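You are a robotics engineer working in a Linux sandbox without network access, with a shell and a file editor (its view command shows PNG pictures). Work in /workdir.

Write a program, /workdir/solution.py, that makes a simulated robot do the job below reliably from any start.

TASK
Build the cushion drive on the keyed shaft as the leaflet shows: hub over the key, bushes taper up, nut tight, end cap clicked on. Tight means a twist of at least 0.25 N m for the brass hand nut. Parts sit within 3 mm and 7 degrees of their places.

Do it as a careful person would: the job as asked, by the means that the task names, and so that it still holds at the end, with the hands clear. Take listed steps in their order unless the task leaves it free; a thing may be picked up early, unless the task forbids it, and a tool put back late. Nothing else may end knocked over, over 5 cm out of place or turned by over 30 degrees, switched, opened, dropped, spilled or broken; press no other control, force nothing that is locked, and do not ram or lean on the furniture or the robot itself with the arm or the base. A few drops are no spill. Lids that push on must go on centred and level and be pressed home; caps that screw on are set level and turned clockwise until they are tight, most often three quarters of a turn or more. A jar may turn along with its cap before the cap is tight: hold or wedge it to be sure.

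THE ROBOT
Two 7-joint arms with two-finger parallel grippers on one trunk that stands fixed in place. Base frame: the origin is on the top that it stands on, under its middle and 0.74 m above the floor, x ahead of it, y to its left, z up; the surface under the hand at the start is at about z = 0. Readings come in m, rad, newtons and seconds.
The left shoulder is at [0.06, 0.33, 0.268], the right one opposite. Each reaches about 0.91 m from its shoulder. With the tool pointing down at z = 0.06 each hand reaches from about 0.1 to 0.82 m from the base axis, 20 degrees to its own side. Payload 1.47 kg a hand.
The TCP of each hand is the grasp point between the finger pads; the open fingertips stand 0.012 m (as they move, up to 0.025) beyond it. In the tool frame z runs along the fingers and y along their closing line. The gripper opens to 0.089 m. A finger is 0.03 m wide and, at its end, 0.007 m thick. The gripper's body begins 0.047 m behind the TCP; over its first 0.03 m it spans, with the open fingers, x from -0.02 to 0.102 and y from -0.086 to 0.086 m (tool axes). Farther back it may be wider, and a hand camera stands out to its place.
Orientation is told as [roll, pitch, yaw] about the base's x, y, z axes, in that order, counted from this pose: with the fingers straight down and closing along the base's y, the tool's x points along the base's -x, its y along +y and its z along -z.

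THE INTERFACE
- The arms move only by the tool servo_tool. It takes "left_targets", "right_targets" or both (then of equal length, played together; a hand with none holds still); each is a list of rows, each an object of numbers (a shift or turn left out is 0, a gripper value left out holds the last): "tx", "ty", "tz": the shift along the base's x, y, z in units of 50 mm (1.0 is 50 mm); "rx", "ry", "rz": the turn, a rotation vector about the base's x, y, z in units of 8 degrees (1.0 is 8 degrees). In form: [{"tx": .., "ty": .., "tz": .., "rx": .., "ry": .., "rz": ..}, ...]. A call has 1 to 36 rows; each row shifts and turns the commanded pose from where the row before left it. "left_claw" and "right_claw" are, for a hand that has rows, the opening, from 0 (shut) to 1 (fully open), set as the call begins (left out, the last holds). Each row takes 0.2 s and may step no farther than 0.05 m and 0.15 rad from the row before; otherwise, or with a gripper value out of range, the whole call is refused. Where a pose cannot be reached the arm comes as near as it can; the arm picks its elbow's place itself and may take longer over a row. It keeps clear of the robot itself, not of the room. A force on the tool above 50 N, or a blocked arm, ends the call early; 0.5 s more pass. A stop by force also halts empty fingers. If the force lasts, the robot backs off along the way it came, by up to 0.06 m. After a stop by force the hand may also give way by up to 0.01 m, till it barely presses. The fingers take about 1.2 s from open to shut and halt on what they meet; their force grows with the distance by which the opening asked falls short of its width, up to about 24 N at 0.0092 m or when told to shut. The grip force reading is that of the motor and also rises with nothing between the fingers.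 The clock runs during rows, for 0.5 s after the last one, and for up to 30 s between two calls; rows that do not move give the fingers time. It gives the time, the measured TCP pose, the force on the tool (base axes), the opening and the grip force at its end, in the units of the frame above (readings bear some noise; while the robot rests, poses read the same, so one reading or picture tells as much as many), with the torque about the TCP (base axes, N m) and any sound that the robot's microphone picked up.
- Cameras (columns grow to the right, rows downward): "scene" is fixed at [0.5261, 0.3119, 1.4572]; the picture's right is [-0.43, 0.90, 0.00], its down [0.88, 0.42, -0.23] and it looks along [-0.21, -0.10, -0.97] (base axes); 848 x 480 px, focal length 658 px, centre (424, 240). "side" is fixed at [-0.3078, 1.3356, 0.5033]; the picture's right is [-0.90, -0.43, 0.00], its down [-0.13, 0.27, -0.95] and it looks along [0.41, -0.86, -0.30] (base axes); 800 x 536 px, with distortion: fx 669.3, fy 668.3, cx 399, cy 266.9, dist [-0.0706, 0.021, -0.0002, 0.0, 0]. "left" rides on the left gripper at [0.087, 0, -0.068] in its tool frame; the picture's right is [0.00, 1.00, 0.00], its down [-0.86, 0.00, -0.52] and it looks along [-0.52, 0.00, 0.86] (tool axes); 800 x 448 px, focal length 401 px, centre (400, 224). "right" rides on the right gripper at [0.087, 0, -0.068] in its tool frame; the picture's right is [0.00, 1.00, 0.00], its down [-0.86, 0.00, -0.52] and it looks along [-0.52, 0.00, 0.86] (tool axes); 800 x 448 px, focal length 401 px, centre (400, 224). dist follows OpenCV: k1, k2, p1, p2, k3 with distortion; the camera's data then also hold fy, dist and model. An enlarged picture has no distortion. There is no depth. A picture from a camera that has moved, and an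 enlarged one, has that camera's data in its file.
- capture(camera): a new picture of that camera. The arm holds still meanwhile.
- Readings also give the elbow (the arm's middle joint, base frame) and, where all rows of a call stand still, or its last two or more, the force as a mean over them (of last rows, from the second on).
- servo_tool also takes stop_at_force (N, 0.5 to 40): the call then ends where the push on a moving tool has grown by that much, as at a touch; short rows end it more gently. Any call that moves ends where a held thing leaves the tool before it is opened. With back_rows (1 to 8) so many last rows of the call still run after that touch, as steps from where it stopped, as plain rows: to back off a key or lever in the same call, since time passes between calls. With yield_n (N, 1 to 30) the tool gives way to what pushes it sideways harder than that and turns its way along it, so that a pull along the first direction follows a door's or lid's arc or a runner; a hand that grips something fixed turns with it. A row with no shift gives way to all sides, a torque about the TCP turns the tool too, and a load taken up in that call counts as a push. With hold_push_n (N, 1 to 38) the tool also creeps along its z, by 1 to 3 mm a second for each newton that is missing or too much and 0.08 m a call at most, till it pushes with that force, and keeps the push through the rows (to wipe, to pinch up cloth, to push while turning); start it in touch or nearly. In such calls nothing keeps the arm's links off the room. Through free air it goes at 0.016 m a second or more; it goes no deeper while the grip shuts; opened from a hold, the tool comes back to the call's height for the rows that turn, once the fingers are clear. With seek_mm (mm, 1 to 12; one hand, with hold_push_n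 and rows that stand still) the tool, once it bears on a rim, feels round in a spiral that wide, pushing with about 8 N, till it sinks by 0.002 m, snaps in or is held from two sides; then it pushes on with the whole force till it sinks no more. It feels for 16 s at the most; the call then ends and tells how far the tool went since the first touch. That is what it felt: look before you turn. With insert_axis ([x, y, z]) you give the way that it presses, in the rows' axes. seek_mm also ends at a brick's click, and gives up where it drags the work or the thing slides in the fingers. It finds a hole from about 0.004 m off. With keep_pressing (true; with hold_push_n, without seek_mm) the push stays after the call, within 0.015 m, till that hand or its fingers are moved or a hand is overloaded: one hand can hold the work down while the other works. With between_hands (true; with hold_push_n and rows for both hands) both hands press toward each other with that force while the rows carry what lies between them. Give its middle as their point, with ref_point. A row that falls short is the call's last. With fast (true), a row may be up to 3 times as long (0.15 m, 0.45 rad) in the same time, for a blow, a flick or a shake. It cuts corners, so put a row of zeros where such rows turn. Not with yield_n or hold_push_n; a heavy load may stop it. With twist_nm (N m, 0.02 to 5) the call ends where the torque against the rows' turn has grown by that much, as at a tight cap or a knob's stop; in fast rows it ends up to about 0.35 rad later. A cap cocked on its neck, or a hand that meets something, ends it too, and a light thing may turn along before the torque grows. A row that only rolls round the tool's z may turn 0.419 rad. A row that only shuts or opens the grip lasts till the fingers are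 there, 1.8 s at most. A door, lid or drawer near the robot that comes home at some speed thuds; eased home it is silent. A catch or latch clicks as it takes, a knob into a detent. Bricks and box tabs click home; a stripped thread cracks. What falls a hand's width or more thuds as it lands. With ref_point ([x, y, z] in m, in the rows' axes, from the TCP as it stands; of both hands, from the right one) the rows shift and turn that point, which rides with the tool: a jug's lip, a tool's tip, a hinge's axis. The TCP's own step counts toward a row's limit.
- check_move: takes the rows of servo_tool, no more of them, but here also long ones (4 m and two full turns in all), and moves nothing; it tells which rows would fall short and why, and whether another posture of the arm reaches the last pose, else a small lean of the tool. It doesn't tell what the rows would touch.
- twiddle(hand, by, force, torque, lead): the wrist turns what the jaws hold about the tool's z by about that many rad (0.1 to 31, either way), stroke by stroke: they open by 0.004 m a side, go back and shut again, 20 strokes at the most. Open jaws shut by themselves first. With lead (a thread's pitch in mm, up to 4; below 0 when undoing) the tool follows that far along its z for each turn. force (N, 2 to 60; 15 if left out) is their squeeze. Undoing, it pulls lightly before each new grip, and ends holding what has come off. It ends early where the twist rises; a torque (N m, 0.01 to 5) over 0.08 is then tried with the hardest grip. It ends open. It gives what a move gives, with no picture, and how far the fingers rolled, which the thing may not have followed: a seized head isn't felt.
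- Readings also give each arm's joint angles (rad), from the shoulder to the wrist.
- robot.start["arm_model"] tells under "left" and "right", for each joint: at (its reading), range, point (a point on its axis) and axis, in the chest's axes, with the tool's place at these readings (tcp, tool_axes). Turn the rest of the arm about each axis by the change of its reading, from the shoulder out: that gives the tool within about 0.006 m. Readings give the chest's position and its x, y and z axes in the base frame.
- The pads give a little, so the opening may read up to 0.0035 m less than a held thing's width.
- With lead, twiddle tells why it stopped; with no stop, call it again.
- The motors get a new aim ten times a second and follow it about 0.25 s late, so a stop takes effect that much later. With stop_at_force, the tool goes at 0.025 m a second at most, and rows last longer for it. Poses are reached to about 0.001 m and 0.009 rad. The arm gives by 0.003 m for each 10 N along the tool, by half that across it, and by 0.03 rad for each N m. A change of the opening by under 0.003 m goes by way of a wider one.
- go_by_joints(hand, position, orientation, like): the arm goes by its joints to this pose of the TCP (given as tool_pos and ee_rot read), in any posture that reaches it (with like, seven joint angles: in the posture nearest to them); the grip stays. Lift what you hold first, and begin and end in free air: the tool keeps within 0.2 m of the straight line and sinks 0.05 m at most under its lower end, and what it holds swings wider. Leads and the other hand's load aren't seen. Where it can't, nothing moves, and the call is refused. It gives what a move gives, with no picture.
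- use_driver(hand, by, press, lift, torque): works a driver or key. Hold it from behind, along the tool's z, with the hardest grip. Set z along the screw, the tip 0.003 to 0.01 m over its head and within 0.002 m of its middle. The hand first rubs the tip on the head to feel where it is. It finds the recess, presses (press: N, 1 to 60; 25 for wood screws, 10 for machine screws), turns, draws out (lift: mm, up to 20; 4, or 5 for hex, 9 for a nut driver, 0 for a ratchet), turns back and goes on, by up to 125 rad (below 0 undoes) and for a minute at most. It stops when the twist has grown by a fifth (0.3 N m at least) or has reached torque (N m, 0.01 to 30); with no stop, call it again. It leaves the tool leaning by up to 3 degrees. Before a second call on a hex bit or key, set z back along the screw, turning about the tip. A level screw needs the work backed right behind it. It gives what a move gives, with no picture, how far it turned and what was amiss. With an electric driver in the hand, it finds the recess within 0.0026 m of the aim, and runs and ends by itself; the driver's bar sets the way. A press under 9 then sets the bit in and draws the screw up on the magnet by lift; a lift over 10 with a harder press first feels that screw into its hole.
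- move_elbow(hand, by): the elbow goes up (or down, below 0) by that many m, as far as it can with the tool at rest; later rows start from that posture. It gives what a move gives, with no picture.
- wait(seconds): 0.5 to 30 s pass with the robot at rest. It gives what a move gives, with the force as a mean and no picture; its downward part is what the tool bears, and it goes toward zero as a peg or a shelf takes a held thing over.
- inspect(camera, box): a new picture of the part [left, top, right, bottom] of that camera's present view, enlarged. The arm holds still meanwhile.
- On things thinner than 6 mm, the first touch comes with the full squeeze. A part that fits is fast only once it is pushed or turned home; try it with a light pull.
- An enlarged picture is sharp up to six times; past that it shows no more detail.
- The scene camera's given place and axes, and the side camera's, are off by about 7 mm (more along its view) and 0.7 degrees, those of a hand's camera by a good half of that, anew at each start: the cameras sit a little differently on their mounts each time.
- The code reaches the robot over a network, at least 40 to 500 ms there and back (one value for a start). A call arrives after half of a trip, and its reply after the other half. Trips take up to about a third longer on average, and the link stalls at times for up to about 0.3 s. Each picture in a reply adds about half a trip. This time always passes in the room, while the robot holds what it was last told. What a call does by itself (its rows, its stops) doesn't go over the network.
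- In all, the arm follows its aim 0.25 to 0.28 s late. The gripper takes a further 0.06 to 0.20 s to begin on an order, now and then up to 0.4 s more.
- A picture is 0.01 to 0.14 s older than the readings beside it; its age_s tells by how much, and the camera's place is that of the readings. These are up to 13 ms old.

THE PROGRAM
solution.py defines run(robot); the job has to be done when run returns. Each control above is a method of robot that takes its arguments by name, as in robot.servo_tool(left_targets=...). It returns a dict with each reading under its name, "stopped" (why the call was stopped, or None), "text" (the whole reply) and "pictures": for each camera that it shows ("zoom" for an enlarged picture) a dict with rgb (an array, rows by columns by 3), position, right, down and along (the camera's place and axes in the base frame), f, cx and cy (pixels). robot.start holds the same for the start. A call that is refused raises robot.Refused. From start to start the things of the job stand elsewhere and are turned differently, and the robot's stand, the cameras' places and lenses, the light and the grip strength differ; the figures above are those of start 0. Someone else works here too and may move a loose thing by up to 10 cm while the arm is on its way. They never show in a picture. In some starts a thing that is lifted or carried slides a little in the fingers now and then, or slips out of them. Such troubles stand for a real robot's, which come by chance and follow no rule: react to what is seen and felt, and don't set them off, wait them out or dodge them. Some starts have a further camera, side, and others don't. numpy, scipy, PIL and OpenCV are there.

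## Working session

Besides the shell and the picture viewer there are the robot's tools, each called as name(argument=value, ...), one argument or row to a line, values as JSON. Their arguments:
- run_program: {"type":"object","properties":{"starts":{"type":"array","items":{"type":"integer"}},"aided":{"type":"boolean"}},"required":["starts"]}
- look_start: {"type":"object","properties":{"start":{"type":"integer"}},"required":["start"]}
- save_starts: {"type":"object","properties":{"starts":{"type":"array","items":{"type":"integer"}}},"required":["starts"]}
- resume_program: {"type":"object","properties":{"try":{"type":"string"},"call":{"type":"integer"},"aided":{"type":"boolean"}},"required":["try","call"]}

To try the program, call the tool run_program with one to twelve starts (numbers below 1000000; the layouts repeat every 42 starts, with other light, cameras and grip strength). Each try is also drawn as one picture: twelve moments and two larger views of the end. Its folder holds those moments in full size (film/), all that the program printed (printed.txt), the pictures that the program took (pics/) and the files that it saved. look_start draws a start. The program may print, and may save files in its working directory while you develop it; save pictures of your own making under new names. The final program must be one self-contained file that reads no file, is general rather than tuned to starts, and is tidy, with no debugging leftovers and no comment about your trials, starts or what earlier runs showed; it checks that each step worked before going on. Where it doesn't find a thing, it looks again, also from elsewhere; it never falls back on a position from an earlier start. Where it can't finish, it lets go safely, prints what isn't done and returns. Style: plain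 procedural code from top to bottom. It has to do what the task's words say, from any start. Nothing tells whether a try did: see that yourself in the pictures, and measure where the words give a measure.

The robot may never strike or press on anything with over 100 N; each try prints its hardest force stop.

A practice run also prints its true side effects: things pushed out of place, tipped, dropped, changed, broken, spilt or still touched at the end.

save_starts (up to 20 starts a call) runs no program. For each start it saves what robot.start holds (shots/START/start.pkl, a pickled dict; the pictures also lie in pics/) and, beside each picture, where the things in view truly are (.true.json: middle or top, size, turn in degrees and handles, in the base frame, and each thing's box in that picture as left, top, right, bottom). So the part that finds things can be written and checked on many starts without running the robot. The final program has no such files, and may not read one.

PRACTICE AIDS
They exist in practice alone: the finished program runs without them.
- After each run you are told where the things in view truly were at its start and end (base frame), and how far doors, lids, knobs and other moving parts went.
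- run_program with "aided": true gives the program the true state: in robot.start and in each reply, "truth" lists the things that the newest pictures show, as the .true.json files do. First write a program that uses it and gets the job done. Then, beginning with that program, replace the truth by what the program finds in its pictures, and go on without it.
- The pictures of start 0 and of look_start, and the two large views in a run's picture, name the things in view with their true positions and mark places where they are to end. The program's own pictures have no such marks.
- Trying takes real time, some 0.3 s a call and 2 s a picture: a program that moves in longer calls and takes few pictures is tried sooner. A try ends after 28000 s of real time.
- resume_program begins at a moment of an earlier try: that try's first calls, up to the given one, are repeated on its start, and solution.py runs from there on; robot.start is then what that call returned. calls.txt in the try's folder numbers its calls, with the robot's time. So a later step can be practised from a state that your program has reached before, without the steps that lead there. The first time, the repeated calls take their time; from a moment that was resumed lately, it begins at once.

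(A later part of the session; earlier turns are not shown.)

```bash
cd /workdir/dev; cat src/00* 2>/dev/null; cat src/10_shapes.py src/20_vision.py
```

```text
"""Build the cushion drive: hub, pins, bushes, sleeve, pulley, washer, spacer, nut and cap."""
import re

import cv2
import numpy as np
from scipy import ndimage
from scipy.optimize import least_squares
from scipy.spatial.transform import Rotation

MM = 0.001
UP = np.array([0.0, 0.0, 1.0])

# ---------------------------------------------------------------- shapes

# Outlines of the turned parts: (radius, height) in mm, up the outside and down the bore.
OUTLINE = {
    "shaft": [(0, 16), (20, 16), (20, 26.3), (10, 26.3), (10, 95), (8.5, 96.5), (4.6, 96.5), (4.6, 125.5),
              (3.9, 126), (3.9, 128.4), (0, 128.4)],
    "hub": [(10.3, 0), (52.8, 0), (52.8, 7.8), (17, 8), (17, 45.9), (16.4, 46.5), (11.3, 46.5), (10.3, 45.4)],
    "pin": [(0, 0), (3.7, 0), (4.9, 1.2), (4.9, 7.4), (9, 7.4), (9, 11.2), (6, 11.4), (6, 34.3), (4.8, 35.5),
            (0, 35.5)],
    "bush": [(8.2, 0.2), (11, 0.2), (11, 17), (9, 21), (6.8, 21), (6.3, 20.5), (6.3, 2.1)],
    "sleeve": [(17.3, 0.3), (26, 0.3), (26, 4), (21, 4), (21, 37.2), (20.4, 37.8), (18.2, 37.8), (17.3, 37)],
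    "pulley": [(23.5, 0), (64.6, 0), (65.6, 1.2), (65.6, 3.5), (58.5, 9.7), (65.6, 16), (65.6, 18), (26.9, 18),
               (26.9, 32), (26, 33), (21.3, 32.8), (21.3, 2.2)],
    "washer": [(11.6, 0), (26, 0), (26, 7.4), (25.4, 8), (11.3, 8), (10.3, 7), (10.3, 1.3)],
    "spacer": [(12.5, 0), (14.6, 0), (15.9, 1.4), (15.9, 16.5), (15.4, 17), (11.2, 17), (10.3, 16), (10.3, 2.8)],
    "nut": [(5.3, 0), (12, 0), (12, 6), (19.6, 6), (19.6, 18), (6.1, 18), (5.3, 17.2)],
    "cap": [(5.5, 0), (9.5, 0), (9.5, 13.5), (5.6, 16.7), (0, 16.7), (0, 12), (5.5, 12)],
    "stand": [(0, 0), (64, 0), (64, 12), (47, 14), (47, 140), (58, 160), (58, 320), (0, 320)],
    "post": [(0, 0), (50, 0), (50, 45), (40, 45), (40, 95), (0, 95)],
    "pole": [(0, 0), (18, 0), (18, 500), (0, 500)],
}
HEIGHT = {kind: max(z for _, z in line) * MM for kind, line in OUTLINE.items()}
RADIUS = {kind: max(r for r, _ in line) * MM for kind, line in OUTLINE.items()}
# The six holes of hub and pulley: radius, chamfer and height of their face, in mm.
HOLES = {"hub": (5.2, 0.6, 8), "pulley": (11.7, 0.1, 18)}
HOLE_CIRCLE = 0.042
HOLE_ANGLES = np.radians(np.arange(30, 360, 60))
# In the leaflet's order: the height of each part's foot when it is home, and where it first has to fit.
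SEAT = {"hub": 0.0277, "pin": 0.0283, "bush": 0.0395, "sleeve": 0.0357, "pulley": 0.0397, "washer": 0.0742,
        "spacer": 0.0822, "nut": 0.107, "cap": 0.120}
ENTRY = {"hub": 0.0965, "pin": 0.0357, "bush": 0.0638, "sleeve": 0.0742, "pulley": 0.0735, "washer": 0.0965,
         "spacer": 0.0965, "nut": 0.1284, "cap": 0.1284}
# Fixtures are boxes (low corner, high corner) in their own frames.
BOXES = {
    "shaft": np.array([[-65, -75, 0], [65, 75, 16]]) * MM,
    "rack": np.array([[-18, -148.5, 0], [18, 148.5, 14.5]]) * MM,
    "leaflet": np.array([[0, -210, 5], [150, 210, 302]]) * MM,
    "stand": np.array([[-100, -35, 0], [0, 35, 55]]) * MM,
    "post": np.array([[-135, -32, 82], [64, 32, 112]]) * MM,
}
SCREWS = np.array([[x, y, 17] for x in (-53, 53) for y in (-63, 63)]) * MM
CELL, RIM = 0.25, 60
# The gripper's palm, body, control box, camera, camera stalk and wrist, in the tool frame.
BODY = np.array([[[-20, -48, -77], [20, 48, -47]], [[-36, -50, -170], [36, 50, -77]],
                 [[-58, -20, -116], [-30, 20, -80]], [[74, -14, -96], [108, 14, -60]],
                 [[36, -8, -125], [80, 8, -88]], [[-48, -48, -300], [48, 48, -170]]]) * MM


def unit(vector):
    return vector / (np.linalg.norm(vector, axis=-1, keepdims=True) + 1e-12)


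def turn(vector):
    return Rotation.from_rotvec(vector).as_matrix()


def turn_between(first, second):
    return Rotation.from_matrix(second @ np.swapaxes(first, -1, -2)).as_rotvec()


def wrap(angle, period=2 * np.pi):
    return (angle + period / 2) % period - period / 2


def level(angle):
    return np.stack([np.cos(angle), np.sin(angle), 0 * np.asarray(angle)], -1)


def heading(vector):
    return np.arctan2(vector[..., 1], vector[..., 0])


def make_thing(kind, place, axes=np.eye(3)):
    """A thing's frame lies in the middle of its foot, with z along its axis."""
    return {"kind": kind, "p": np.array(place, float), "R": axes}


def middle(thing):
    return thing["p"] + thing["R"][:, 2] * HEIGHT[thing["kind"]] / 2


def tilt_of(thing):
    return np.arccos(np.clip(thing["R"][2, 2], -1, 1))


def corners(low, high):
    return np.stack(np.meshgrid(*np.column_stack([low, high])), -1).reshape(-1, 3)


def distance_table(kind):
    """Signed distance to a part's outline over (height, radius)."""
    line = np.array(OUTLINE[kind], float)
    line[line[:, 0] == 0, 0] = -2
    size = ((line.max(0) + [RIM, 2 * RIM]) / CELL).astype(int)
    solid = np.zeros(size[::-1], np.uint8)
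    cv2.fillPoly(solid, [np.round((line + [0, RIM]) / CELL).astype(np.int32)], 1)
    return (ndimage.distance_transform_edt(1 - solid) - ndimage.distance_transform_edt(solid) + solid) * CELL * MM


DISTANCE = {kind: distance_table(kind) for kind in OUTLINE}


def box_distance(points, low, high):
    out = np.maximum(low - points, points - high)
    return np.linalg.norm(np.maximum(out, 0), axis=-1) + np.minimum(out.max(-1), 0)


def distance_to(thing, points):
    """Signed distance from points to a thing."""
    kind = thing["kind"]
    local = (points - thing["p"]) @ thing["R"]
    if kind not in OUTLINE:
        return box_distance(local, *BOXES[kind])
    table = DISTANCE[kind]
    radius = np.hypot(local[..., 0], local[..., 1])
    row = np.clip((local[..., 2] / MM + RIM) / CELL + 0.5, 0, table.shape[0] - 1).astype(int)
    column = np.minimum(radius / MM / CELL + 0.5, table.shape[1] - 1).astype(int)
    distance = table[row, column]
    if kind in HOLES:
        angle = wrap(heading(local) - HOLE_ANGLES[0], np.pi / 3)
        off = np.hypot(radius * np.cos(angle) - HOLE_CIRCLE, radius * np.sin(angle))
        distance = np.maximum(distance, (HOLES[kind][0] + HOLES[kind][1] / 2) * MM - off)
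    if kind in BOXES:
        distance = np.minimum(distance, box_distance(local, *BOXES[kind]))
    return distance


def ring(radius, height, centre=(0, 0, 0)):
    """Points and tangents of a level circle, sizes in mm."""
    angle = np.linspace(0, 2 * np.pi, int(np.clip(radius * 4, 20, 72)), endpoint=False)
    return np.hstack([(level(angle) * radius + UP * height) * MM + centre, level(angle + np.pi / 2)])


def stroke(start, end, count):
    """Points and tangents of a straight edge."""
    start, end = np.array(start, float), np.array(end, float)
    points = start + (np.arange(count)[:, None] + 0.5) / count * (end - start)
    return np.hstack([points, np.tile(unit(end - start), (count, 1))])


def frame_edges(ends, count):
    return [stroke(ends[i - 1], ends[i], count) for i in range(len(ends))]


def fixed_edges(kind):
    """The creases of a thing, as points and tangents in its own frame."""
    edges = [ring(r, z) for r, z in OUTLINE.get(kind, []) if r > 0]
    if kind in HOLES:
        radius, chamfer, face = HOLES[kind]
        for centre in level(HOLE_ANGLES) * HOLE_CIRCLE:
            edges += [ring(radius + chamfer, face, centre), ring(radius, face - chamfer, centre)]
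    if kind in BOXES:
        (x0, y0, z0), (x1, y1, z1) = BOXES[kind]
        if kind == "leaflet":
            edges += frame_edges([(x0, y0, z0), (x0, y1, z0), (x0, y1, z1), (x0, y0, z1)], 60)
        else:
            edges += frame_edges([(x0, y0, z1), (x1, y0, z1), (x1, y1, z1), (x0, y1, z1)], 30)
    if kind == "shaft":
        edges += [ring(r, 0, screw) for screw in SCREWS for r in (2.3, 4.3)]
    return np.vstack(edges)


EDGES = {kind: fixed_edges(kind) for kind in {**OUTLINE, **BOXES}}


def outline_edges(thing, eye):
    """Creases and silhouette lines of a thing as seen from a point, in the base frame."""
    seen_from = (eye - thing["p"]) @ thing["R"]
    away, bearing = np.hypot(*seen_from[:2]), heading(seen_from)
    edges = [EDGES[thing["kind"]]]
    line = np.array(OUTLINE.get(thing["kind"], [(0, 0)])) * MM
    for (r0, z0), (r1, z1) in zip(line[:-1], line[1:]):
        if z1 - z0 > 3 * MM:
            cosine = (r0 + (r1 - r0) / (z1 - z0) * (seen_from[2] - z0)) / (away + 1e-9)
            if abs(cosine) < 0.9:
                for side in level(bearing + np.array([-1, 1]) * np.arccos(cosine)):
                    count = int(min((z1 - z0) / (1.2 * MM), 24))
                    edges.append(stroke(side * r0 + UP * z0, side * r1 + UP * z1, count))
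    edges = np.vstack(edges)
    return edges[:, :3] @ thing["R"].T + thing["p"], edges[:, 3:] @ thing["R"].T


def tip_reach(width):
    """How far the fingertips stand beyond the TCP at this opening."""
    return -0.030 + np.sqrt(0.055 ** 2 - (width / 2 - 0.009) ** 2)


def finger_boxes(width):
    """Pads, finger backs and links as boxes in the tool frame."""
    half, tip = width / 2, tip_reach(width)
    boxes = np.array([[[-0.015, half, tip - 0.045], [0.015, half + 0.007, tip]],
                      [[-0.012, half + 0.005, tip - 0.06], [0.012, half + 0.014, tip - 0.012]],
                      [[-0.015, half + 0.004, tip - 0.075], [0.015, half + 0.024, tip - 0.042]],
                      [[-0.008, half + 0.01, tip - 0.095], [0.008, half / 1.25 + 0.051, tip - 0.06]]])
    return np.vstack([boxes, np.sort(boxes * [1, -1, 1], axis=1)])


# ---------------------------------------------------------------- seeing

# What is known so far: newest readings, commanded poses, camera mounts, things on the bench.
STATE = {"mount": {"left": np.zeros(6), "right": np.zeros(6)}}
RAY_STEPS = np.r_[0.7, 1.4, 2.2, 3.2, 4.5, np.arange(6, 30, 2), np.arange(30, 150, 4)] * MM


def make_view(picture, hand, tool, width):
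    """A picture with its camera, the tool's pose and the colour gradients."""
    lab = cv2.cvtColor(picture["rgb"].astype(np.float32) / 255, cv2.COLOR_RGB2Lab)
    lab = cv2.GaussianBlur(lab, (0, 0), 0.6) * np.float32([1, 1.6, 1.6])
    gx, gy = cv2.Scharr(lab, -1, 1, 0, scale=1 / 32), cv2.Scharr(lab, -1, 0, 1, scale=1 / 32)
    axes = Rotation.from_matrix(np.column_stack([picture[key] for key in ("right", "down", "along")]))
    return {"rgb": picture["rgb"], "hand": hand, "tool": tool, "width": width, "f": picture["f"],
            "centre": np.array([picture["cx"], picture["cy"]]) - 0.5,
            "given": (np.array(picture["position"]), axes.as_matrix()),
            "tensor": np.dstack([(gx * gx).sum(2), (gx * gy).sum(2), (gy * gy).sum(2)])}


def camera_of(view, mount=None):
    """The camera's true place and axes: as given, put right by the measured mount."""
    mount = STATE["mount"][view["hand"]] if mount is None else mount
    eye, axes = view["given"]
    return eye + axes @ mount[:3], axes @ turn(mount[3:])


def project(view, points, mount=None):
    eye, axes = camera_of(view, mount)
    local = (points - eye) @ axes
    return local[..., :2] / np.maximum(local[..., 2:], 1e-3) * view["f"] + view["centre"]


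def in_picture(view, pixels, border=3):
    return np.all((pixels > border) & (pixels < np.array(view["rgb"].shape[1::-1]) - 1 - border), axis=-1)


def sample(image, pixels):
    """The image at pixels of any shape."""
    flat = pixels.reshape(-1, 2).astype(np.float32)
    padded = np.vstack([flat, np.zeros((-len(flat) % 1024, 2), np.float32)]).reshape(-1, 1024, 2)
    values = cv2.remap(image, padded, None, cv2.INTER_LINEAR)
    return values.reshape(-1, *image.shape[2:])[:len(flat)].reshape(*pixels.shape[:-1], *image.shape[2:])


def behind_fingers(view, points):
    place, axes = view["tool"]
    eye = (camera_of(view)[0] - place) @ axes
    rays = ((points - place) @ axes - eye)[..., None, None, :] + 1e-9
    cuts = (finger_boxes(view["width"] + MM) - eye) / rays
    enter, leave = cuts.min(-2).max(-1), cuts.max(-2).min(-1)
    return np.any((enter < leave) & (enter < 1) & (leave > 0), axis=-1)


def visible(view, points, blockers):
    """Which points the camera sees past the fingers and these things."""
    seen = in_picture(view, project(view, points)) & ~behind_fingers(view, points)
    rays = points[:, None] + unit(camera_of(view)[0] - points)[:, None] * RAY_STEPS[:, None]
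    for thing in blockers:
        seen[seen] = distance_to(thing, rays[seen]).min(1) > -0.2 * MM
    return seen


def visible_edges(view, thing, blockers=()):
    """Points of a thing's visible edges, their pixels and their normals in the picture."""
    points, tangents = outline_edges(thing, camera_of(view)[0])
    seen = visible(view, points, [thing, *blockers])
    points, pixels = points[seen], project(view, points[seen])
    along = unit(project(view, points + tangents[seen] * 1e-4) - pixels)
    return points, pixels, along[:, ::-1] * [1, -1]


def edge_strength(view, pixels, normals):
    """From 0 to 1: how clearly the picture shows an edge with this normal."""
    xx, xy, yy = np.moveaxis(sample(view["tensor"], pixels), -1, 0)
    nx, ny = normals[..., 0], normals[..., 1]
    across = np.maximum(nx * nx * xx + 2 * nx * ny * xy + ny * ny * yy, 0)
    strength = np.maximum(np.sqrt(across) - np.sqrt(np.maximum(xx + yy - across, 0)), 0)
    return strength / (strength + 4)


def match(views, thing, blockers=()):
    """The mean strength of a thing's edges in each view; nan where too little of it is seen."""
    scores = []
    for view in views:
        _, pixels, normals = visible_edges(view, thing, blockers)
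        scores.append(edge_strength(view, pixels, normals).mean() if len(pixels) >= 25 else np.nan)
    return np.array(scores)


def sweep(views, thing, shifts, blockers=()):
    """The thing moved by that one of the shifts which lays its edges best on the pictures."""
    total = np.zeros(len(shifts))
    for view in views:
        points, pixels, normals = visible_edges(view, thing, blockers)
        if len(points) >= 25:
            few = slice(None, None, 1 + len(points) // 160)
            total += edge_strength(view, project(view, points[few] + shifts[:, None]), normals[few]).mean(1)
    return {**thing, "p": thing["p"] + shifts[total.argmax()]}


def grid(reach, step, axes=np.eye(3)[:2]):
    """Shifts over a square or cube along the given axes, the smallest first."""
    ticks = np.arange(-round(reach / step), round(reach / step) + 1) * step
    shifts = np.stack(np.meshgrid(*[ticks] * len(axes)), -1).reshape(-1, len(axes)) @ np.array(axes)
    return shifts[np.argsort(np.linalg.norm(shifts, axis=1), kind="stable")]


def refine(views, thing, play, blockers=(), axes=np.eye(3), widths=(2.5, 1.5, 1.0, 1.0)):
    """Fit a thing's pose to the nearest edges. play: how far it may shift and turn along the axes."""
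    offsets = np.arange(-6, 6.01, 0.25)
    play, moved = np.maximum(play, 1e-6), np.zeros(6)
    pivot = middle(thing) if thing["kind"] in OUTLINE else thing["p"]
    for width in widths:
        slopes, errors, weights = [], [], []
        for view in views:
            points, pixels, normals = visible_edges(view, thing, blockers)
            if len(points) < 10:
                continue
            profile = edge_strength(view, pixels[:, None] + offsets[:, None] * normals[:, None], normals[:, None])
            smooth = ndimage.gaussian_filter1d(profile, 2, axis=1, mode="nearest")
            peaks = (smooth > np.roll(smooth, 1, 1)) & (smooth >= np.roll(smooth, -1, 1)) & (abs(offsets) < 6)
            worth = peaks * profile ** 2 * np.exp(-0.5 * (offsets / width) ** 2)
            motions = [np.tile(a, (len(points), 1)) for a in axes.T] + [np.cross(a, points - pivot) for a in axes.T]
            slopes.append(np.stack([((project(view, points + m * 1e-5) - pixels) * normals).sum(1) / 1e-5
                                    for m in motions], 1))
            errors.append(offsets[worth.argmax(1)])
            weights.append(worth.max(1))
        if not slopes:
            break
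        slopes, errors, weights = np.vstack(slopes), np.hstack(errors), np.hstack(weights)
        step = np.zeros(6)
        for _ in range(3):
            weighted = slopes.T * weights / (1 + ((errors - slopes @ step) / (0.7 * width)) ** 2)
            step = np.linalg.solve(weighted @ slopes + np.diag(play ** -2.0), weighted @ errors - moved / play ** 2)
        moved += step
        rotation, shift = turn(axes @ step[3:]), axes @ step[:3]
        thing = {**thing, "p": pivot + shift + rotation @ (thing["p"] - pivot), "R": rotation @ thing["R"]}
        pivot = pivot + shift
    return thing
```

```bash
cd /workdir/dev; cat src/30_find.py src/40_arm.py
```

```text
# ---------------------------------------------------------------- finding

SHOULDER = {"left": np.array([0.06, 0.33, 0.0]), "right": np.array([0.06, -0.33, 0.0])}
MAP_CORNER, MAP_CELL, MAP_SIZE = np.array([-0.2, -0.8]), 0.002, (500, 850)
COLOUR = {"hub": "grey", "pin": "grey", "washer": "grey", "bush": "red", "sleeve": "bronze", "pulley": "blue",
          "spacer": "black", "nut": "yellow", "cap": "yellow"}
ON_BENCH = np.array([0.003, 0.003, 0, 0, 0, 0.1])
FREE = np.array([0.003, 0.003, 0.003, 0.1, 0.1, 0.1])


def ramp(value, start, end):
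    return np.clip((value - start) / (end - start), 0, 1).astype(np.float32)


def colours(view):
    """Maps from 0 to 255 of each colour, judged against the bench top's own."""
    if "colours" not in view:
        log = np.log(cv2.GaussianBlur(view["rgb"], (0, 0), 0.6).astype(np.float32) + 6)
        tone = np.dstack([log[..., 0] - log[..., 1], log[..., 2] - log[..., 1], log.mean(2)])
        few = tone[::4, ::4].reshape(-1, 3)
        bench = np.all((few > [0.1, -0.55, 3.9]) & (few < [0.5, -0.12, 5.5]), axis=1)
        red, blue, light = np.moveaxis(tone - (np.median(few[bench], 0) if bench.any() else [0.22, -0.29, 4.7]), 2, 0)
        cool = (blue - red) / 0.5
        maps = {
            "bench": ramp(np.hypot(red, blue), 0.22, 0.12) * ramp(light, -1.0, -0.6),
            "grey": ramp(cool, 0.2, 0.5) * ramp(cool, 1.6, 1.3) * ramp(light, -1.0, -0.6) * ramp(blue, 0, 0.1),
            "slate": ramp(cool, 1.2, 1.5) * ramp(cool, 3.2, 2.8) * ramp(light, -1.4, -1.0),
            "blue": ramp(cool, 2.4, 3.0),
            "red": ramp(red, 0.25, 0.5) * ramp(blue + red / 2, -0.1, 0.1),
            "bronze": ramp(blue, -0.1, -0.3) * ramp(red, 0.0, 0.12),
            "yellow": ramp(blue + red, -0.2, -0.35) * ramp(red, 0.2, 0.08),
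            "black": ramp(light, -0.55, -0.9) * ramp(abs(red), 0.45, 0.3) * ramp(cool, 1.7, 1.4)}
        view["colours"] = {name: (255 * share).astype(np.uint8) for name, share in maps.items()}
    return view["colours"]


def open_pixels(view, things):
    """1 where the picture shows neither the fingers nor one of these things."""
    place, axes = view["tool"]
    hulls = [corners(low - 2 * MM, high + 2 * MM) @ axes.T + place for low, high in finger_boxes(view["width"])]
    for thing in things:
        kind = thing["kind"]
        rings = [ring(r + 1, z)[::2, :3] for r, z in OUTLINE.get(kind, [])]
        pieces = [np.vstack(pair) for pair in zip(rings, rings[1:])]
        if kind in BOXES and kind != "shaft":
            pieces.append(corners(BOXES[kind][0] - 1.5 * MM, BOXES[kind][1] + 1.5 * MM))
        hulls += [piece @ thing["R"].T + thing["p"] for piece in pieces]
    mask = np.ones(view["rgb"].shape[:2], np.uint8)
    eye, lens = camera_of(view)
    for hull in hulls:
        ahead = hull[(hull - eye) @ lens[:, 2] > 0.01]
        if len(ahead) > 2:
            cv2.fillConvexPoly(mask, cv2.convexHull(project(view, ahead).astype(np.int32)), 0)
    return mask


def colour_map(views, masks, colour, height):
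    """How much of a colour the views agree on over the bench, on a level at this height."""
    total, count = np.zeros(MAP_SIZE, np.float32), np.full(MAP_SIZE, 12, np.float32)
    for view, mask in zip(views, masks):
        eye, axes = camera_of(view)
        lens = np.array([[view["f"], 0, view["centre"][0]], [0, view["f"], view["centre"][1]], [0, 0, 1]])
        warp = lens @ axes.T @ np.column_stack([[0, MAP_CELL, 0], [MAP_CELL, 0, 0], np.r_[MAP_CORNER, height] - eye])
        rows, columns = np.indices(MAP_SIZE, np.float32, sparse=True)
        depth = np.float32(warp[2, 0]) * columns + np.float32(warp[2, 1]) * rows + np.float32(warp[2, 2])
        near = (depth > 0.05) * np.minimum(0.3 / np.maximum(depth, 0.05), 1) ** 2
        for target, image in ((total, colours(view)[colour] * mask), (count, 255 * mask)):
            target += near * cv2.warpPerspective(image, warp, MAP_SIZE[::-1],
                                                 flags=cv2.INTER_LINEAR | cv2.WARP_INVERSE_MAP)
    return total / count


def best_spots(level_map, inside, outside, count, least):
    """The places where the map is set inside one shape and clear in another: (score, place)."""
    kernel = inside / inside.sum() - outside / outside.sum()
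    score = cv2.filter2D(level_map, -1, kernel.astype(np.float32))
    rows, columns = np.nonzero((score == ndimage.maximum_filter(score, 11)) & (score > least))
    spots = [(score[r, c], np.r_[MAP_CORNER + MAP_CELL * np.array([r, c]), 0]) for r, c in zip(rows, columns)]
    return sorted(spots, key=lambda spot: -spot[0])[:count]


def kernel_points(reach):
    ticks = np.arange(-round(reach / MAP_CELL), round(reach / MAP_CELL) + 1) * MAP_CELL
    return np.stack(np.meshgrid(ticks, ticks, [0], indexing="ij"), -1)[:, :, 0]


def views_of(views, point, count=4):
    """The nearest views that show a point."""
    showing = [view for view in views if in_picture(view, project(view, point), 12)
               and not behind_fingers(view, point)]
    return sorted(showing, key=lambda view: np.linalg.norm(camera_of(view)[0] - point) / view["f"])[:count]


def find_fixture(views, kind, yaws, lean=0.0):
    """Find the shaft's plate, the rack or the leaflet by its footprint, then by its edges."""
    low, high = BOXES[kind]
    if kind == "leaflet":
        high = high * [0.4, 1, 0]
    masks = [open_pixels(view, []) for view in views]
    level_map = colour_map(views, masks, "slate" if kind == "shaft" else "grey", high[2])
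    spots = []
    for yaw in yaws:
        local = kernel_points(np.hypot(*high[:2]) + 0.02) @ turn(UP * yaw)
        distance = box_distance(local, low - UP, high + UP)
        border = (distance > 0.004) & (distance < 0.018) & ((local[..., 0] < high[0]) | (kind != "leaflet"))
        spots += [(score, place, yaw) for score, place in best_spots(level_map, distance < 0, border, 30, 0.3)]
    found = []
    for score, place, yaw in sorted(spots, key=lambda spot: -spot[0]):
        if len(found) < 4 and all(np.linalg.norm(place - thing["p"]) > 0.04 for thing in found):
            thing = make_thing(kind, place, turn(UP * yaw) @ turn([0, lean, 0]))
            for shifts in (grid(0.012, 0.0015), grid(0.07, 0.001, thing["R"].T[1:2])) * 2:
                thing = sweep(views, thing, shifts)
            thing = refine(views, thing, np.array([0.005, 0.005, 0, 0, 0, 0.05]), widths=(5, 4, 3, 2, 1.5))
            found.append({**thing, "merit": score * np.nansum(match(views, thing))})
    return max(found, key=lambda thing: thing["merit"], default=None)


def measure_mount(hand, views, shaft):
    """Measure how a hand's camera sits on its mount from the plate's screws; gives the shaft's pose too."""
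    sightings = []
    for view in views:
        seen = refine([view], sweep([view], shaft, grid(0.012, 0.0007)), FREE, widths=(4, 3, 2, 1.5, 1))
        for number, screw in enumerate(SCREWS @ seen["R"].T + seen["p"]):
            if visible(view, ring(5, 0.5, screw)[:, :3], [seen]).all():
                shifts = grid(0.0012, 0.0001)
                inner, outer = (sample(view["rgb"][..., 1].astype(np.float32),
                                       project(view, ring(radius, 0, screw)[:, :3] + shifts[:, None])).mean(1)
                                for radius in (1.75, 3.25))
                if (outer - inner).max() > 15:
                    sightings.append((view, number, project(view, screw + shifts[(outer - inner).argmax()])))

    def placed(x):
        return make_thing("shaft", shaft["p"] + [x[6], x[7], 0], turn(UP * x[8]) @ shaft["R"])

    def errors(x):
        screws = SCREWS @ placed(x)["R"].T + placed(x)["p"]
        return np.hstack([project(view, screws[number], x[:6]) - pixel for view, number, pixel in sightings]
                         + [x[:3] / 0.02, x[3:6] / 0.04])

    if len(sightings) < 9:
        return None
    fit = least_squares(errors, np.r_[STATE["mount"][hand], 0, 0, 0], loss="cauchy", f_scale=0.5, x_scale=0.001)
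    if np.median(abs(fit.fun)) > 0.5:
        return None
    STATE["mount"][hand] = fit.x[:6]
    return placed(fit.x)


def darkness(views, thing, points):
    """How dark points given in a thing's frame look, as a mean over those in sight; points are (set, n, 3)."""
    total, count = np.zeros(len(points)), np.full(len(points), 1e-6)
    points = points @ thing["R"].T + thing["p"]
    for view in views:
        seen = visible(view, points.reshape(-1, 3), [thing]).reshape(points.shape[:2])
        light = np.log(sample(view["rgb"], project(view, points)).mean(-1) + 20)
        if seen.any():
            total += ((np.median(light[seen]) - light) * seen).sum(1)
            count += seen.sum(1)
    return total / count


def face_the_key(views, thing):
    """Turn the frame of the shaft or the hub so that x points to its key or keyway."""
    if thing["kind"] == "shaft":
        angles = np.radians(np.arange(0, 360, 90))
        patch = np.array([(13, y, z) for y in (-1, 0, 1) for z in (35, 45, 55, 62)] + [(11.7, 0, 66)])
    else:
        angles = np.radians(np.arange(0, 360, 60))
        patch = np.array([(x, y, 46.6) for x in (12, 12.6, 13.2) for y in (-2, -1, 0, 1, 2)])
    points = np.array([patch * MM @ turn(UP * angle).T for angle in angles])
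    return {**thing, "R": thing["R"] @ turn(UP * angles[darkness(views, thing, points).argmax()])}


def merit(views, thing, blockers=()):
    """From 0 to 1: how well the pictures bear a part out, by its edges and by its colour."""
    line = np.array(OUTLINE[thing["kind"]], float)
    skin = np.vstack([ring(*spot)[::2, :3] for spot in (line[:-1] + line[1:]) / 2]) @ thing["R"].T + thing["p"]
    scores = []
    for view, edges in zip(views, match(views, thing, blockers)):
        seen = visible(view, skin, [thing, *blockers])
        if seen.any() and edges > 0:
            tint = sample(colours(view)[COLOUR[thing["kind"]]], project(view, skin[seen])).mean() / 255
            scores.append(edges * min(tint / 0.35, 1))
    return np.mean(sorted(scores)[len(scores) // 3:]) if scores else 0.0


def resting(kind, spot, tilt, yaw, floor=0.0):
    """A part that rests with its middle over a spot, its axis tilted toward a heading."""
    axes = turn(UP * yaw) @ turn([0, tilt, 0])
    line = np.array(OUTLINE[kind]) * MM
    lowest = (line[:, 1] * np.cos(tilt) - line[:, 0] * np.sin(tilt)).min() if tilt else 0.0
    foot = np.asarray(spot) - axes[:, 2] * HEIGHT[kind] / 2
    return make_thing(kind, [foot[0], foot[1], floor - lowest], axes)


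def things_near(things, point, reach=0.12):
    return [thing for thing in things if thing["kind"] in BOXES or np.linalg.norm(middle(thing) - point) < reach]


def floor_at(spot, things):
    """The height of what a part over this spot rests on."""
    floors = [0.0]
    for thing in things:
        kind = thing["kind"]
        if kind in ("shaft", "rack") and distance_to(thing, spot * [1, 1, 0] + UP * 0.005) < 0:
            floors.append(BOXES[kind][1, 2])
        if kind in HOLES and tilt_of(thing) < 0.1 and np.linalg.norm((spot - thing["p"])[:2]) < RADIUS[kind]:
            floors.append(thing["p"][2] + HOLES[kind][2] * MM)
    return max(floors)


def polish(views, pose, play, blockers):
    pose = refine(views, pose, play, blockers)
    return {**pose, "merit": merit(views, pose, blockers)}


def fit_standing(views, kind, spot, things):
    """The best pose of a part that stands near a spot, either way up."""
    blockers, floor = things_near(things, spot), floor_at(spot, things)
    poses = [resting(kind, spot, 0, 0, floor)]
    if kind not in ("washer", "spacer"):
        poses.append(resting(kind, spot, np.pi, 0, floor))
    if floor and kind == "pin":
        poses.append(resting(kind, spot, 0, 0, floor - 0.0074))
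    fits = []
    for pose in poses:
        pose = sweep(views, pose, grid(0.007, 0.001), blockers)
        if kind in HOLES:
            turned = [{**pose, "R": turn(UP * yaw) @ pose["R"]} for yaw in np.radians(np.arange(0, 60, 4))]
            pose = max(turned, key=lambda each: np.nansum(match(views[:2], each)))
        fits.append(polish(views, pose, ON_BENCH, blockers))
    return max(fits, key=lambda pose: pose["merit"] + 0.03 * pose["R"][2, 2])


def fit_fallen(views, kind, spot, things):
    """The best pose of a part that lies or leans near a spot."""
    blockers = things_near(things, spot)
    fits = []
    for tilt in np.radians([97, 55, 125] if kind == "pin" else [90, 45]):
        lying = abs(np.cos(tilt)) < 0.2
        if lying or (len(views) > 1 and min(distance_to(thing, spot + UP * 0.005) for thing in blockers) < 0.015):
            poses = [sweep(views, resting(kind, spot, tilt, yaw, lying * floor_at(spot, things)), grid(0.009, 0.0015))
                     for yaw in np.radians(np.arange(0, 360, 15))]
            for pose in sorted(poses, key=lambda pose: -np.nansum(match(views, pose)))[:3]:
                if not lying:
                    pose = sweep(views, pose, grid(0.005, 0.00125, np.eye(3)), blockers)
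                    pose = refine(views, pose, FREE * 2, blockers, widths=(4, 3, 2))
                fits.append(polish(views, pose, ON_BENCH if lying else FREE, blockers))
    return max(fits, key=lambda pose: pose["merit"])


def likely_spots(views, kind, things):
    """Spots on the bench that have a part's colour and size, the likeliest first."""
    radius, height = RADIUS[kind], HEIGHT[kind]
    masks = [open_pixels(view, things) for view in views]
    bench = cv2.blur(colour_map(views, masks, "bench", 0) + colour_map(views, masks, "slate", 0.016),
                     (int(radius / MM) + 31,) * 2)
    away = np.linalg.norm(kernel_points(radius + 0.022), axis=-1)
    searches = [(0.008 if kind == "hub" else min(height / 2, radius), radius, max(radius, height / 2) + 0.007)]
    if kind == "pin":
        searches += [(height / 2, 0.007, 0.022), (height, 0.006, 0.013)]
    spots = [spot for level_height, inside, outside in searches
             for spot in best_spots(colour_map(views, masks, COLOUR[kind], level_height) * (bench > 0.25),
                                    away < inside, abs(away - outside) < 0.003, 40, 0.12)]
    spots = [spot for _, spot in sorted(spots, key=lambda spot: -spot[0])]
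    for rack in [thing for thing in things if thing["kind"] == "rack" and kind == "pin"]:
        for along in np.arange(-0.12, 0.13, 0.04):
            spot = rack["p"] + rack["R"][:, 1] * along
            pin = sweep(views_of(views, spot), make_thing(kind, spot + UP * 0.0074),
                        np.arange(-0.02, 0.02, 0.001)[:, None] * rack["R"][:, 1], [rack])
            if merit(views_of(views, spot), pin, [rack]) > 0.35:
                spots.insert(0, pin["p"] * [1, 1, 0])
    return [spot for spot in spots if views_of(views, spot)
            and min(np.linalg.norm(spot - foot) for foot in SHOULDER.values()) < 0.69]


def without_known_edges(view, things):
    """A view with the edges of these things rubbed out."""
    mask = np.ones(view["rgb"].shape[:2], np.uint8)
< truncated lines 281-322 >
...hing else, the most certain first."""
    parts = []
    for part in sorted(found, key=lambda part: -part["merit"]):
        inside = np.array([0.4, 0.6, 0.8])[:, None] * HEIGHT[part["kind"]] * part["R"][:, 2] + part["p"]
        if part["merit"] > 0.2 and all(distance_to(thing, inside).min() > 0.0025 for thing in things + parts):
            parts.append(part)
    return parts


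def fit_on_seat(views, seat, things):
    """The best pose of a part on the axis of its seat: home, or caught higher up."""
    blockers = things_near(things, seat["p"])
    heights = np.arange(-0.002, ENTRY[seat["kind"]] + 0.002 - seat["p"][2], 0.0005)[:, None] * UP
    poses = [polish(views, seat, np.array([0.0005, 0.0005, 0, 0, 0, 0.05]), blockers)]
    for axis in [0 * UP, *level(np.radians(np.arange(0, 360, 45)))][:1 if len(views) < 2 else 9]:
        pose = sweep(views, {**seat, "R": turn(axis * 0.2) @ seat["R"]}, heights)
        if axis.any() or pose["p"][2] > seat["p"][2] + 0.0025:
            pose = polish(views, pose, FREE if len(views) > 1 else 0 * FREE, blockers)
            if pose["p"][2] > seat["p"][2] + 0.0025 and pose["merit"] > poses[0]["merit"] + 0.02:
                poses.append({**pose, "seated": False})
    return max(poses, key=lambda pose: pose["merit"])


# ---------------------------------------------------------------- moving

DOWN, AT_ZERO = np.diag([1.0, -1.0, -1.0]), np.diag([-1.0, 1.0, -1.0])
CAMERA = np.array([0.087, 0.0, -0.068])
OPEN, SAFE_HEIGHT = 0.089, 0.21
# How far the arm gives for each newton, along the tool's axes.
GIVE = np.array([0.00015, 0.00015, 0.0003])
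# The steps in which a way by the joints is checked.
JOINT_STEP = np.array([0.05] * 6 + [0.13])
OTHER = {"left": "right", "right": "left"}
OUTWARD = {"left": 1, "right": -1}


def call(name, **arguments):
    """Use one of the robot's controls and keep its readings; a held part goes along with its hand."""
    reply = getattr(STATE["robot"], name)(**arguments)
    if "left_tool_pos" in reply:
        before = {hand: tool_pose(hand) for hand in SHOULDER}
        STATE["reading"] = reply
        for hand, part in STATE["held"].items():
            part.update(carried(part, before[hand], tool_pose(hand)))
    for sound in re.findall("snap|pop", str(reply.get("heard"))):
        STATE["snapped"] = sound == "snap" and STATE["step"] == "cap"
    return reply


def carried(part, before, after):
    """Where a held part is after the tool has gone from one pose to another."""
    rotation = after[1] @ before[1].T
    return {**part, "p": after[0] + rotation @ (part["p"] - before[0]), "R": rotation @ part["R"]}


def reading(hand, name):
    return np.array(STATE["reading"][f"{hand}_{name}"])


def tool_pose(hand):
    return reading(hand, "tool_pos"), Rotation.from_euler("xyz", reading(hand, "ee_rot")).as_matrix() @ AT_ZERO


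def tool_axes(yaw, pitch=0.0):
    """Fingers down, the camera's side toward a heading, pitched about the closing line."""
    return turn(UP * yaw) @ turn([0, pitch, 0]) @ DOWN


def raised(pose, by=0.0, least=0.0):
    place = pose[0] + UP * by
    return place + UP * max(least - place[2], 0), pose[1]


def backed(pose, by):
    return pose[0] - pose[1][:, 2] * by, pose[1]


def look(hand):
    """A picture from a hand, once the arm has come to rest."""
    call("wait", seconds=0.5)
    picture = call("capture", camera=hand)["pictures"][hand]
    return make_view(picture, hand, tool_pose(hand), reading(hand, "width"))


def forward(hand, joints):
    """Tool places and axes, joint points and joint axes for rows of joint angles."""
    model, chest = STATE["robot"].start["arm_model"][hand], np.array(STATE["reading"]["chest position"])
    rotation, shift, points, axes = np.tile(np.eye(3), (len(joints), 1, 1)), chest, [], []
    for angle, point, axis in zip((joints - model["at"]).T, np.array(model["point"]), unit(np.array(model["axis"]))):
        points.append(rotation @ point + shift)
        axes.append(rotation @ axis)
        rotation = rotation @ turn(angle[:, None] * axis)
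        shift = points[-1] - rotation @ point
    return (rotation @ model["tcp"] + shift, rotation @ np.array(model["tool_axes"]).T,
            np.stack(points, 1), np.stack(axes, 1))


def inverse(hand, places, axes, near=None):
    """Elbow-up joint angles for rows of tool poses, and how far each stays inside the joints' ranges."""
    low, high = np.array(STATE["robot"].start["arm_model"][hand]["range"]).T
    joints = np.tile([0, -0.2, 0, 1.4, 0, 1.6, 0] if near is None else near, (len(places), 1))
    if near is None:
        senses = np.sign(forward(hand, joints[:1])[3][0, :, 2])
        bearing = heading(places - 0.27 * axes[:, :, 2] - SHOULDER[hand])
        joints[:, 0] = senses[0] * bearing
        joints[:, 6] = senses[6] * wrap(heading(np.cross(UP, axes[:, :, 1])) - bearing)
    ease = np.array([1, 1, 0.3, 1, 1, 1, 1])
    for _ in range(25):
        now, now_axes, points, spins = forward(hand, joints)
        error = np.hstack([places - now, 0.3 * turn_between(now_axes, axes)])
        if abs(error).max() < 1e-4:
            break
        slopes = np.concatenate([np.cross(spins, now[:, None] - points), 0.3 * spins], 2) * ease[:, None]
        damped = slopes.transpose(0, 2, 1) @ slopes + 1e-3 * np.eye(6)
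        step = (slopes @ np.linalg.solve(damped, error[..., None]))[..., 0] * ease
        step /= np.maximum(abs(step).max(1, keepdims=True) / 0.4, 1)
        joints = np.clip(joints + step, low - 0.2, high + 0.2)
    room = np.minimum(joints - low, high - joints).min(1)
    return joints, np.where(abs(error).max(1) < 0.001, room, -1.0)


def joints_for(hand, pose, near=None):
    joints, room = inverse(hand, pose[0][None], pose[1][None], near)
    return joints[0] if room[0] > (0 if near is None else -1) else None


def box_points(low, high, spacing):
    """Points on the faces of a box."""
    ticks = [np.linspace(a, b, 1 + int(np.ceil((b - a) / spacing))) for a, b in zip(low, high)]
    points = np.stack(np.meshgrid(*ticks), -1).reshape(-1, 3)
    return points[box_distance(points, low, high) > -1e-9]


def finger_points(width):
    return np.vstack([box_points(*box, spacing * MM) for box, spacing in zip(finger_boxes(width), (5, 7, 10, 12) * 2)])


BODY_POINTS = np.vstack([box_points(*box, spacing * MM) for box, spacing in zip(BODY, (10, 25, 14, 14, 16, 34))])


def hand_points(*widths):
    """Points on the hand in the tool frame, with the fingers at each of these openings."""
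    return np.vstack([BODY_POINTS] + [finger_points(width) for width in widths])


def bounds(thing):
    """The low and the high corner of a box round a thing, in the base frame."""
    kind = thing["kind"]
    ends = [corners(*BOXES[kind])] if kind in BOXES else []
    if kind in OUTLINE:
        ends.append(corners([-RADIUS[kind], -RADIUS[kind], 0], [RADIUS[kind], RADIUS[kind], HEIGHT[kind]]))
    ends = np.vstack(ends) @ thing["R"].T + thing["p"]
    return ends.min(0), ends.max(0)


def clearance(points, places, axes, things):
    """For rows of tool poses: the least distance of points on the tool from the things and the bench top."""
    points = points @ axes.transpose(0, 2, 1) + places[:, None]
    gap = points[..., 2].min(1) + 0.002
    points = points.reshape(-1, 3)
    for thing in things:
        low, high = bounds(thing)
        near = np.nonzero(np.all((points > low - 0.03) & (points < high + 0.03), axis=1))[0]
        np.minimum.at(gap, near * len(gap) // len(points), distance_to(thing, points[near]))
    return gap


def settle(hand, goal, exact=True):
    """Note where the arm is now aimed; tells whether it got to the goal without a stop."""
    place, axes = tool_pose(hand)
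    arrived = (np.linalg.norm(place - goal[0]) < 0.008 and np.linalg.norm(turn_between(axes, goal[1])) < 0.035
               and not STATE["reading"]["stopped"])
    force = reading(hand, "force")
    give = axes @ (GIVE * (force @ axes)) * (np.linalg.norm(force) > 4)
    STATE["aim"][hand] = goal if arrived and exact else (place - give, axes)
    return arrived


def rows_through(hand, poses, speed):
    """Rows of the servo that lead straight from pose to pose."""
    (place, axes), rows = STATE["aim"][hand], []
    for goal, goal_axes in poses:
        shift, spin = goal - place, turn_between(axes, goal_axes)
        count = int(np.ceil(max(np.linalg.norm(shift) / (0.2 * speed), np.linalg.norm(spin) / 0.14, 1)))
        row = np.r_[shift / 0.05, np.degrees(spin) / 8] / count
        rows += [dict(zip(("tx", "ty", "tz", "rx", "ry", "rz"), row.tolist()))] * count
        place, axes = goal, goal_axes
    return rows


def within_reach(hand, pose):
    """Whether the arm would get from here to a pose, give or take a little."""
    text = call("check_move", **{hand + "_targets": rows_through(hand, [pose], 0.2)})["text"]
    return all(float(metres) < 0.0025 for metres in re.findall(r"short by ([\d.]+) m", text))


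def move(hand, poses, speed=0.2, width=None, **options):
    """Move the tool straight from pose to pose; tells whether it got to the last."""
    rows = rows_through(hand, poses, speed)
    if width is not None:
        options[hand + "_claw"] = float(min(width / OPEN, 1))
    for first in range(0, len(rows), 36):
        if call("servo_tool", **{hand + "_targets": rows[first:first + 36]}, **options)["stopped"]:
            break
    return settle(hand, poses[-1], "hold_push_n" not in options)


def ease_to(hand, goal, tolerance, point=0 * UP):
    """Go gently to a pose, aiming off till a point of the tool is in place; tells whether nothing was in the way."""
    aim = goal
    for _ in range(4):
        if not move(hand, [aim], stop_at_force=7):
            return False
        place, axes = tool_pose(hand)
        miss = goal[0] - place + (goal[1] - axes) @ point
        if np.linalg.norm(miss * [1, 1, 0.5]) < tolerance:
            break
        aim = (aim[0] + miss, aim[1])
    return True


def set_fingers(hand, width):
    move(hand, [STATE["aim"][hand]], width=width)
    return reading(hand, "width")


def swing(hand, *stations):
    """The tool's places and axes on the straight way through sets of joint angles."""
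    legs = [np.linspace(first, last, 2 + int((abs(last - first) / JOINT_STEP).max()))[1:]
            for first, last in zip(stations, stations[1:])]
    return forward(hand, np.vstack([stations[0], *legs]))[:2]


def ways_to(hand, goal, height, detours):
    """Ways by the joints from over here to over a goal: the straight one and, if asked, some by a point aside."""
    first = joints_for(hand, raised(tool_pose(hand), least=height), reading(hand, "joint angles"))
    last = joints_for(hand, raised(goal, least=height))
    if first is None or last is None:
        return []
    points = []
    if detours:
        place, axes = forward(hand, (first + last)[None] / 2)[:2]
        shifts = np.repeat(grid(0.18, 0.06), 3, 0)
        turns = turn(np.resize([0, 1.1, -1.1], (len(shifts), 1)) * UP)
        points, room = inverse(hand, place + shifts, turns @ axes, (first + last) / 2)
        points = points[(room > 0.1) & (points[:, 3] < 2.8)]
    return [swing(hand, first, last)] + [swing(hand, first, point, last) for point in points]


def way_length(way):
    """How long a way is. Turning and height count too, and what leads over the drive counts many times."""
    places, axes = way
    steps = np.linalg.norm(np.diff(places[:, :2], axis=0), axis=1)
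    for shaft in known("shaft"):
        away = np.linalg.norm(((places[1:] + places[:-1]) / 2 - shaft["p"])[:, :2], axis=1)
        steps *= 1 + 8 * ramp(away, 0.08, 0.04)
    turning = np.linalg.norm(turn_between(axes[:-1], axes[1:]), axis=1).sum()
    return steps.sum() + 0.08 * turning + 0.3 * places[:, 2].min()


def keeps_clear(way, points, things, margin):
    """Whether a way keeps a margin from the things or, near its ends, most of the room that there is."""
    places, axes = way
    gaps = clearance(points, places[[0, -1]], axes[[0, -1]], things)
    near_ends = gaps - 0.3 * abs(gaps) + 0.1 * np.linalg.norm(places[:, None] - places[[0, -1]], axis=2)
    least = np.minimum(near_ends.min(1), margin)
    return all(np.all(clearance(points[::step], places, axes, things) >= least) for step in (9, 1))


def find_way(hand, goal, heights, points, things, margin, detours):
    """The poses of the shortest clear way from over here to over a goal; None where there is none."""
    ways = (way for height in heights for way in ways_to(hand, goal, height, detours))
    for way in sorted(ways, key=way_length) if detours else ways:
        if keeps_clear(way, points, things, margin):
            return list(zip(*way))
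    return None


def lowered(way, points, things, margin):
    """A way let down toward the bench wherever nothing stands under it."""
    places, axes = map(np.array, zip(*way))
    heights, free = places[:, 2].copy(), np.r_[False, np.ones(len(way) - 2, bool), False]
    for drop in np.arange(0.01, 0.2, 0.01):
        sunk = places - UP * drop
        free &= (clearance(points, sunk, axes, things) > margin) & (clearance(points, sunk, axes, []) > 0.04)
        heights[free] = sunk[free, 2]
    heights = ndimage.maximum_filter1d(heights, 3)
    heights = (heights - 0.03 * abs(np.subtract.outer(*[np.arange(len(way))] * 2))).max(1)
    return list(zip(places * [1, 1, 0] + UP * np.minimum(heights, places[:, 2])[:, None], axes))


def go_by_joints(hand, pose):
    angles = Rotation.from_matrix(pose[1] @ AT_ZERO).as_euler("xyz")
    joints = inverse(hand, pose[0][None], pose[1][None])[0][0]
    try:
        call("go_by_joints", hand=hand, position=pose[0].tolist(), orientation=angles.tolist(), like=joints.tolist())
    except STATE["robot"].Refused:
        return False
    return settle(hand, pose, exact=False)


def travel(hand, pose, width=OPEN):
    """Bring an empty hand to a pose, over all that stands on the bench; the other hand makes way."""
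    if STATE["parked"][OTHER[hand]] is False:
        park(OTHER[hand])
    STATE["parked"][hand] = False
    search = hand, pose, np.arange(SAFE_HEIGHT, 0.4, 0.02), hand_points(width), STATE["things"], 0.03
    straight = find_way(*search, detours=False)
    way = straight or find_way(*search, detours=True)
    if not way:
        return False
    if way[0][0][2] > reading(hand, "tool_pos")[2] + 0.005:
        move(hand, way[:1])
    if not (straight and go_by_joints(hand, way[-1])) and not move(hand, way):
        return False
    if way[-1][0][2] > pose[0][2] + 0.001 or abs(reading(hand, "width") - width) > 0.004:
        return move(hand, [pose], width=width)
    return True


def park(hand):
    """Swing an arm out to its own side."""
    STATE["parked"][OTHER[hand]], other = True, STATE["parked"][OTHER[hand]]
    bearing = OUTWARD[hand] * np.pi / 2
    arrived = travel(hand, (SHOULDER[hand] + level(bearing) * 0.44 + UP * 0.42, tool_axes(bearing)))
    STATE["parked"].update({hand: arrived, OTHER[hand]: other})
    return arrived
```

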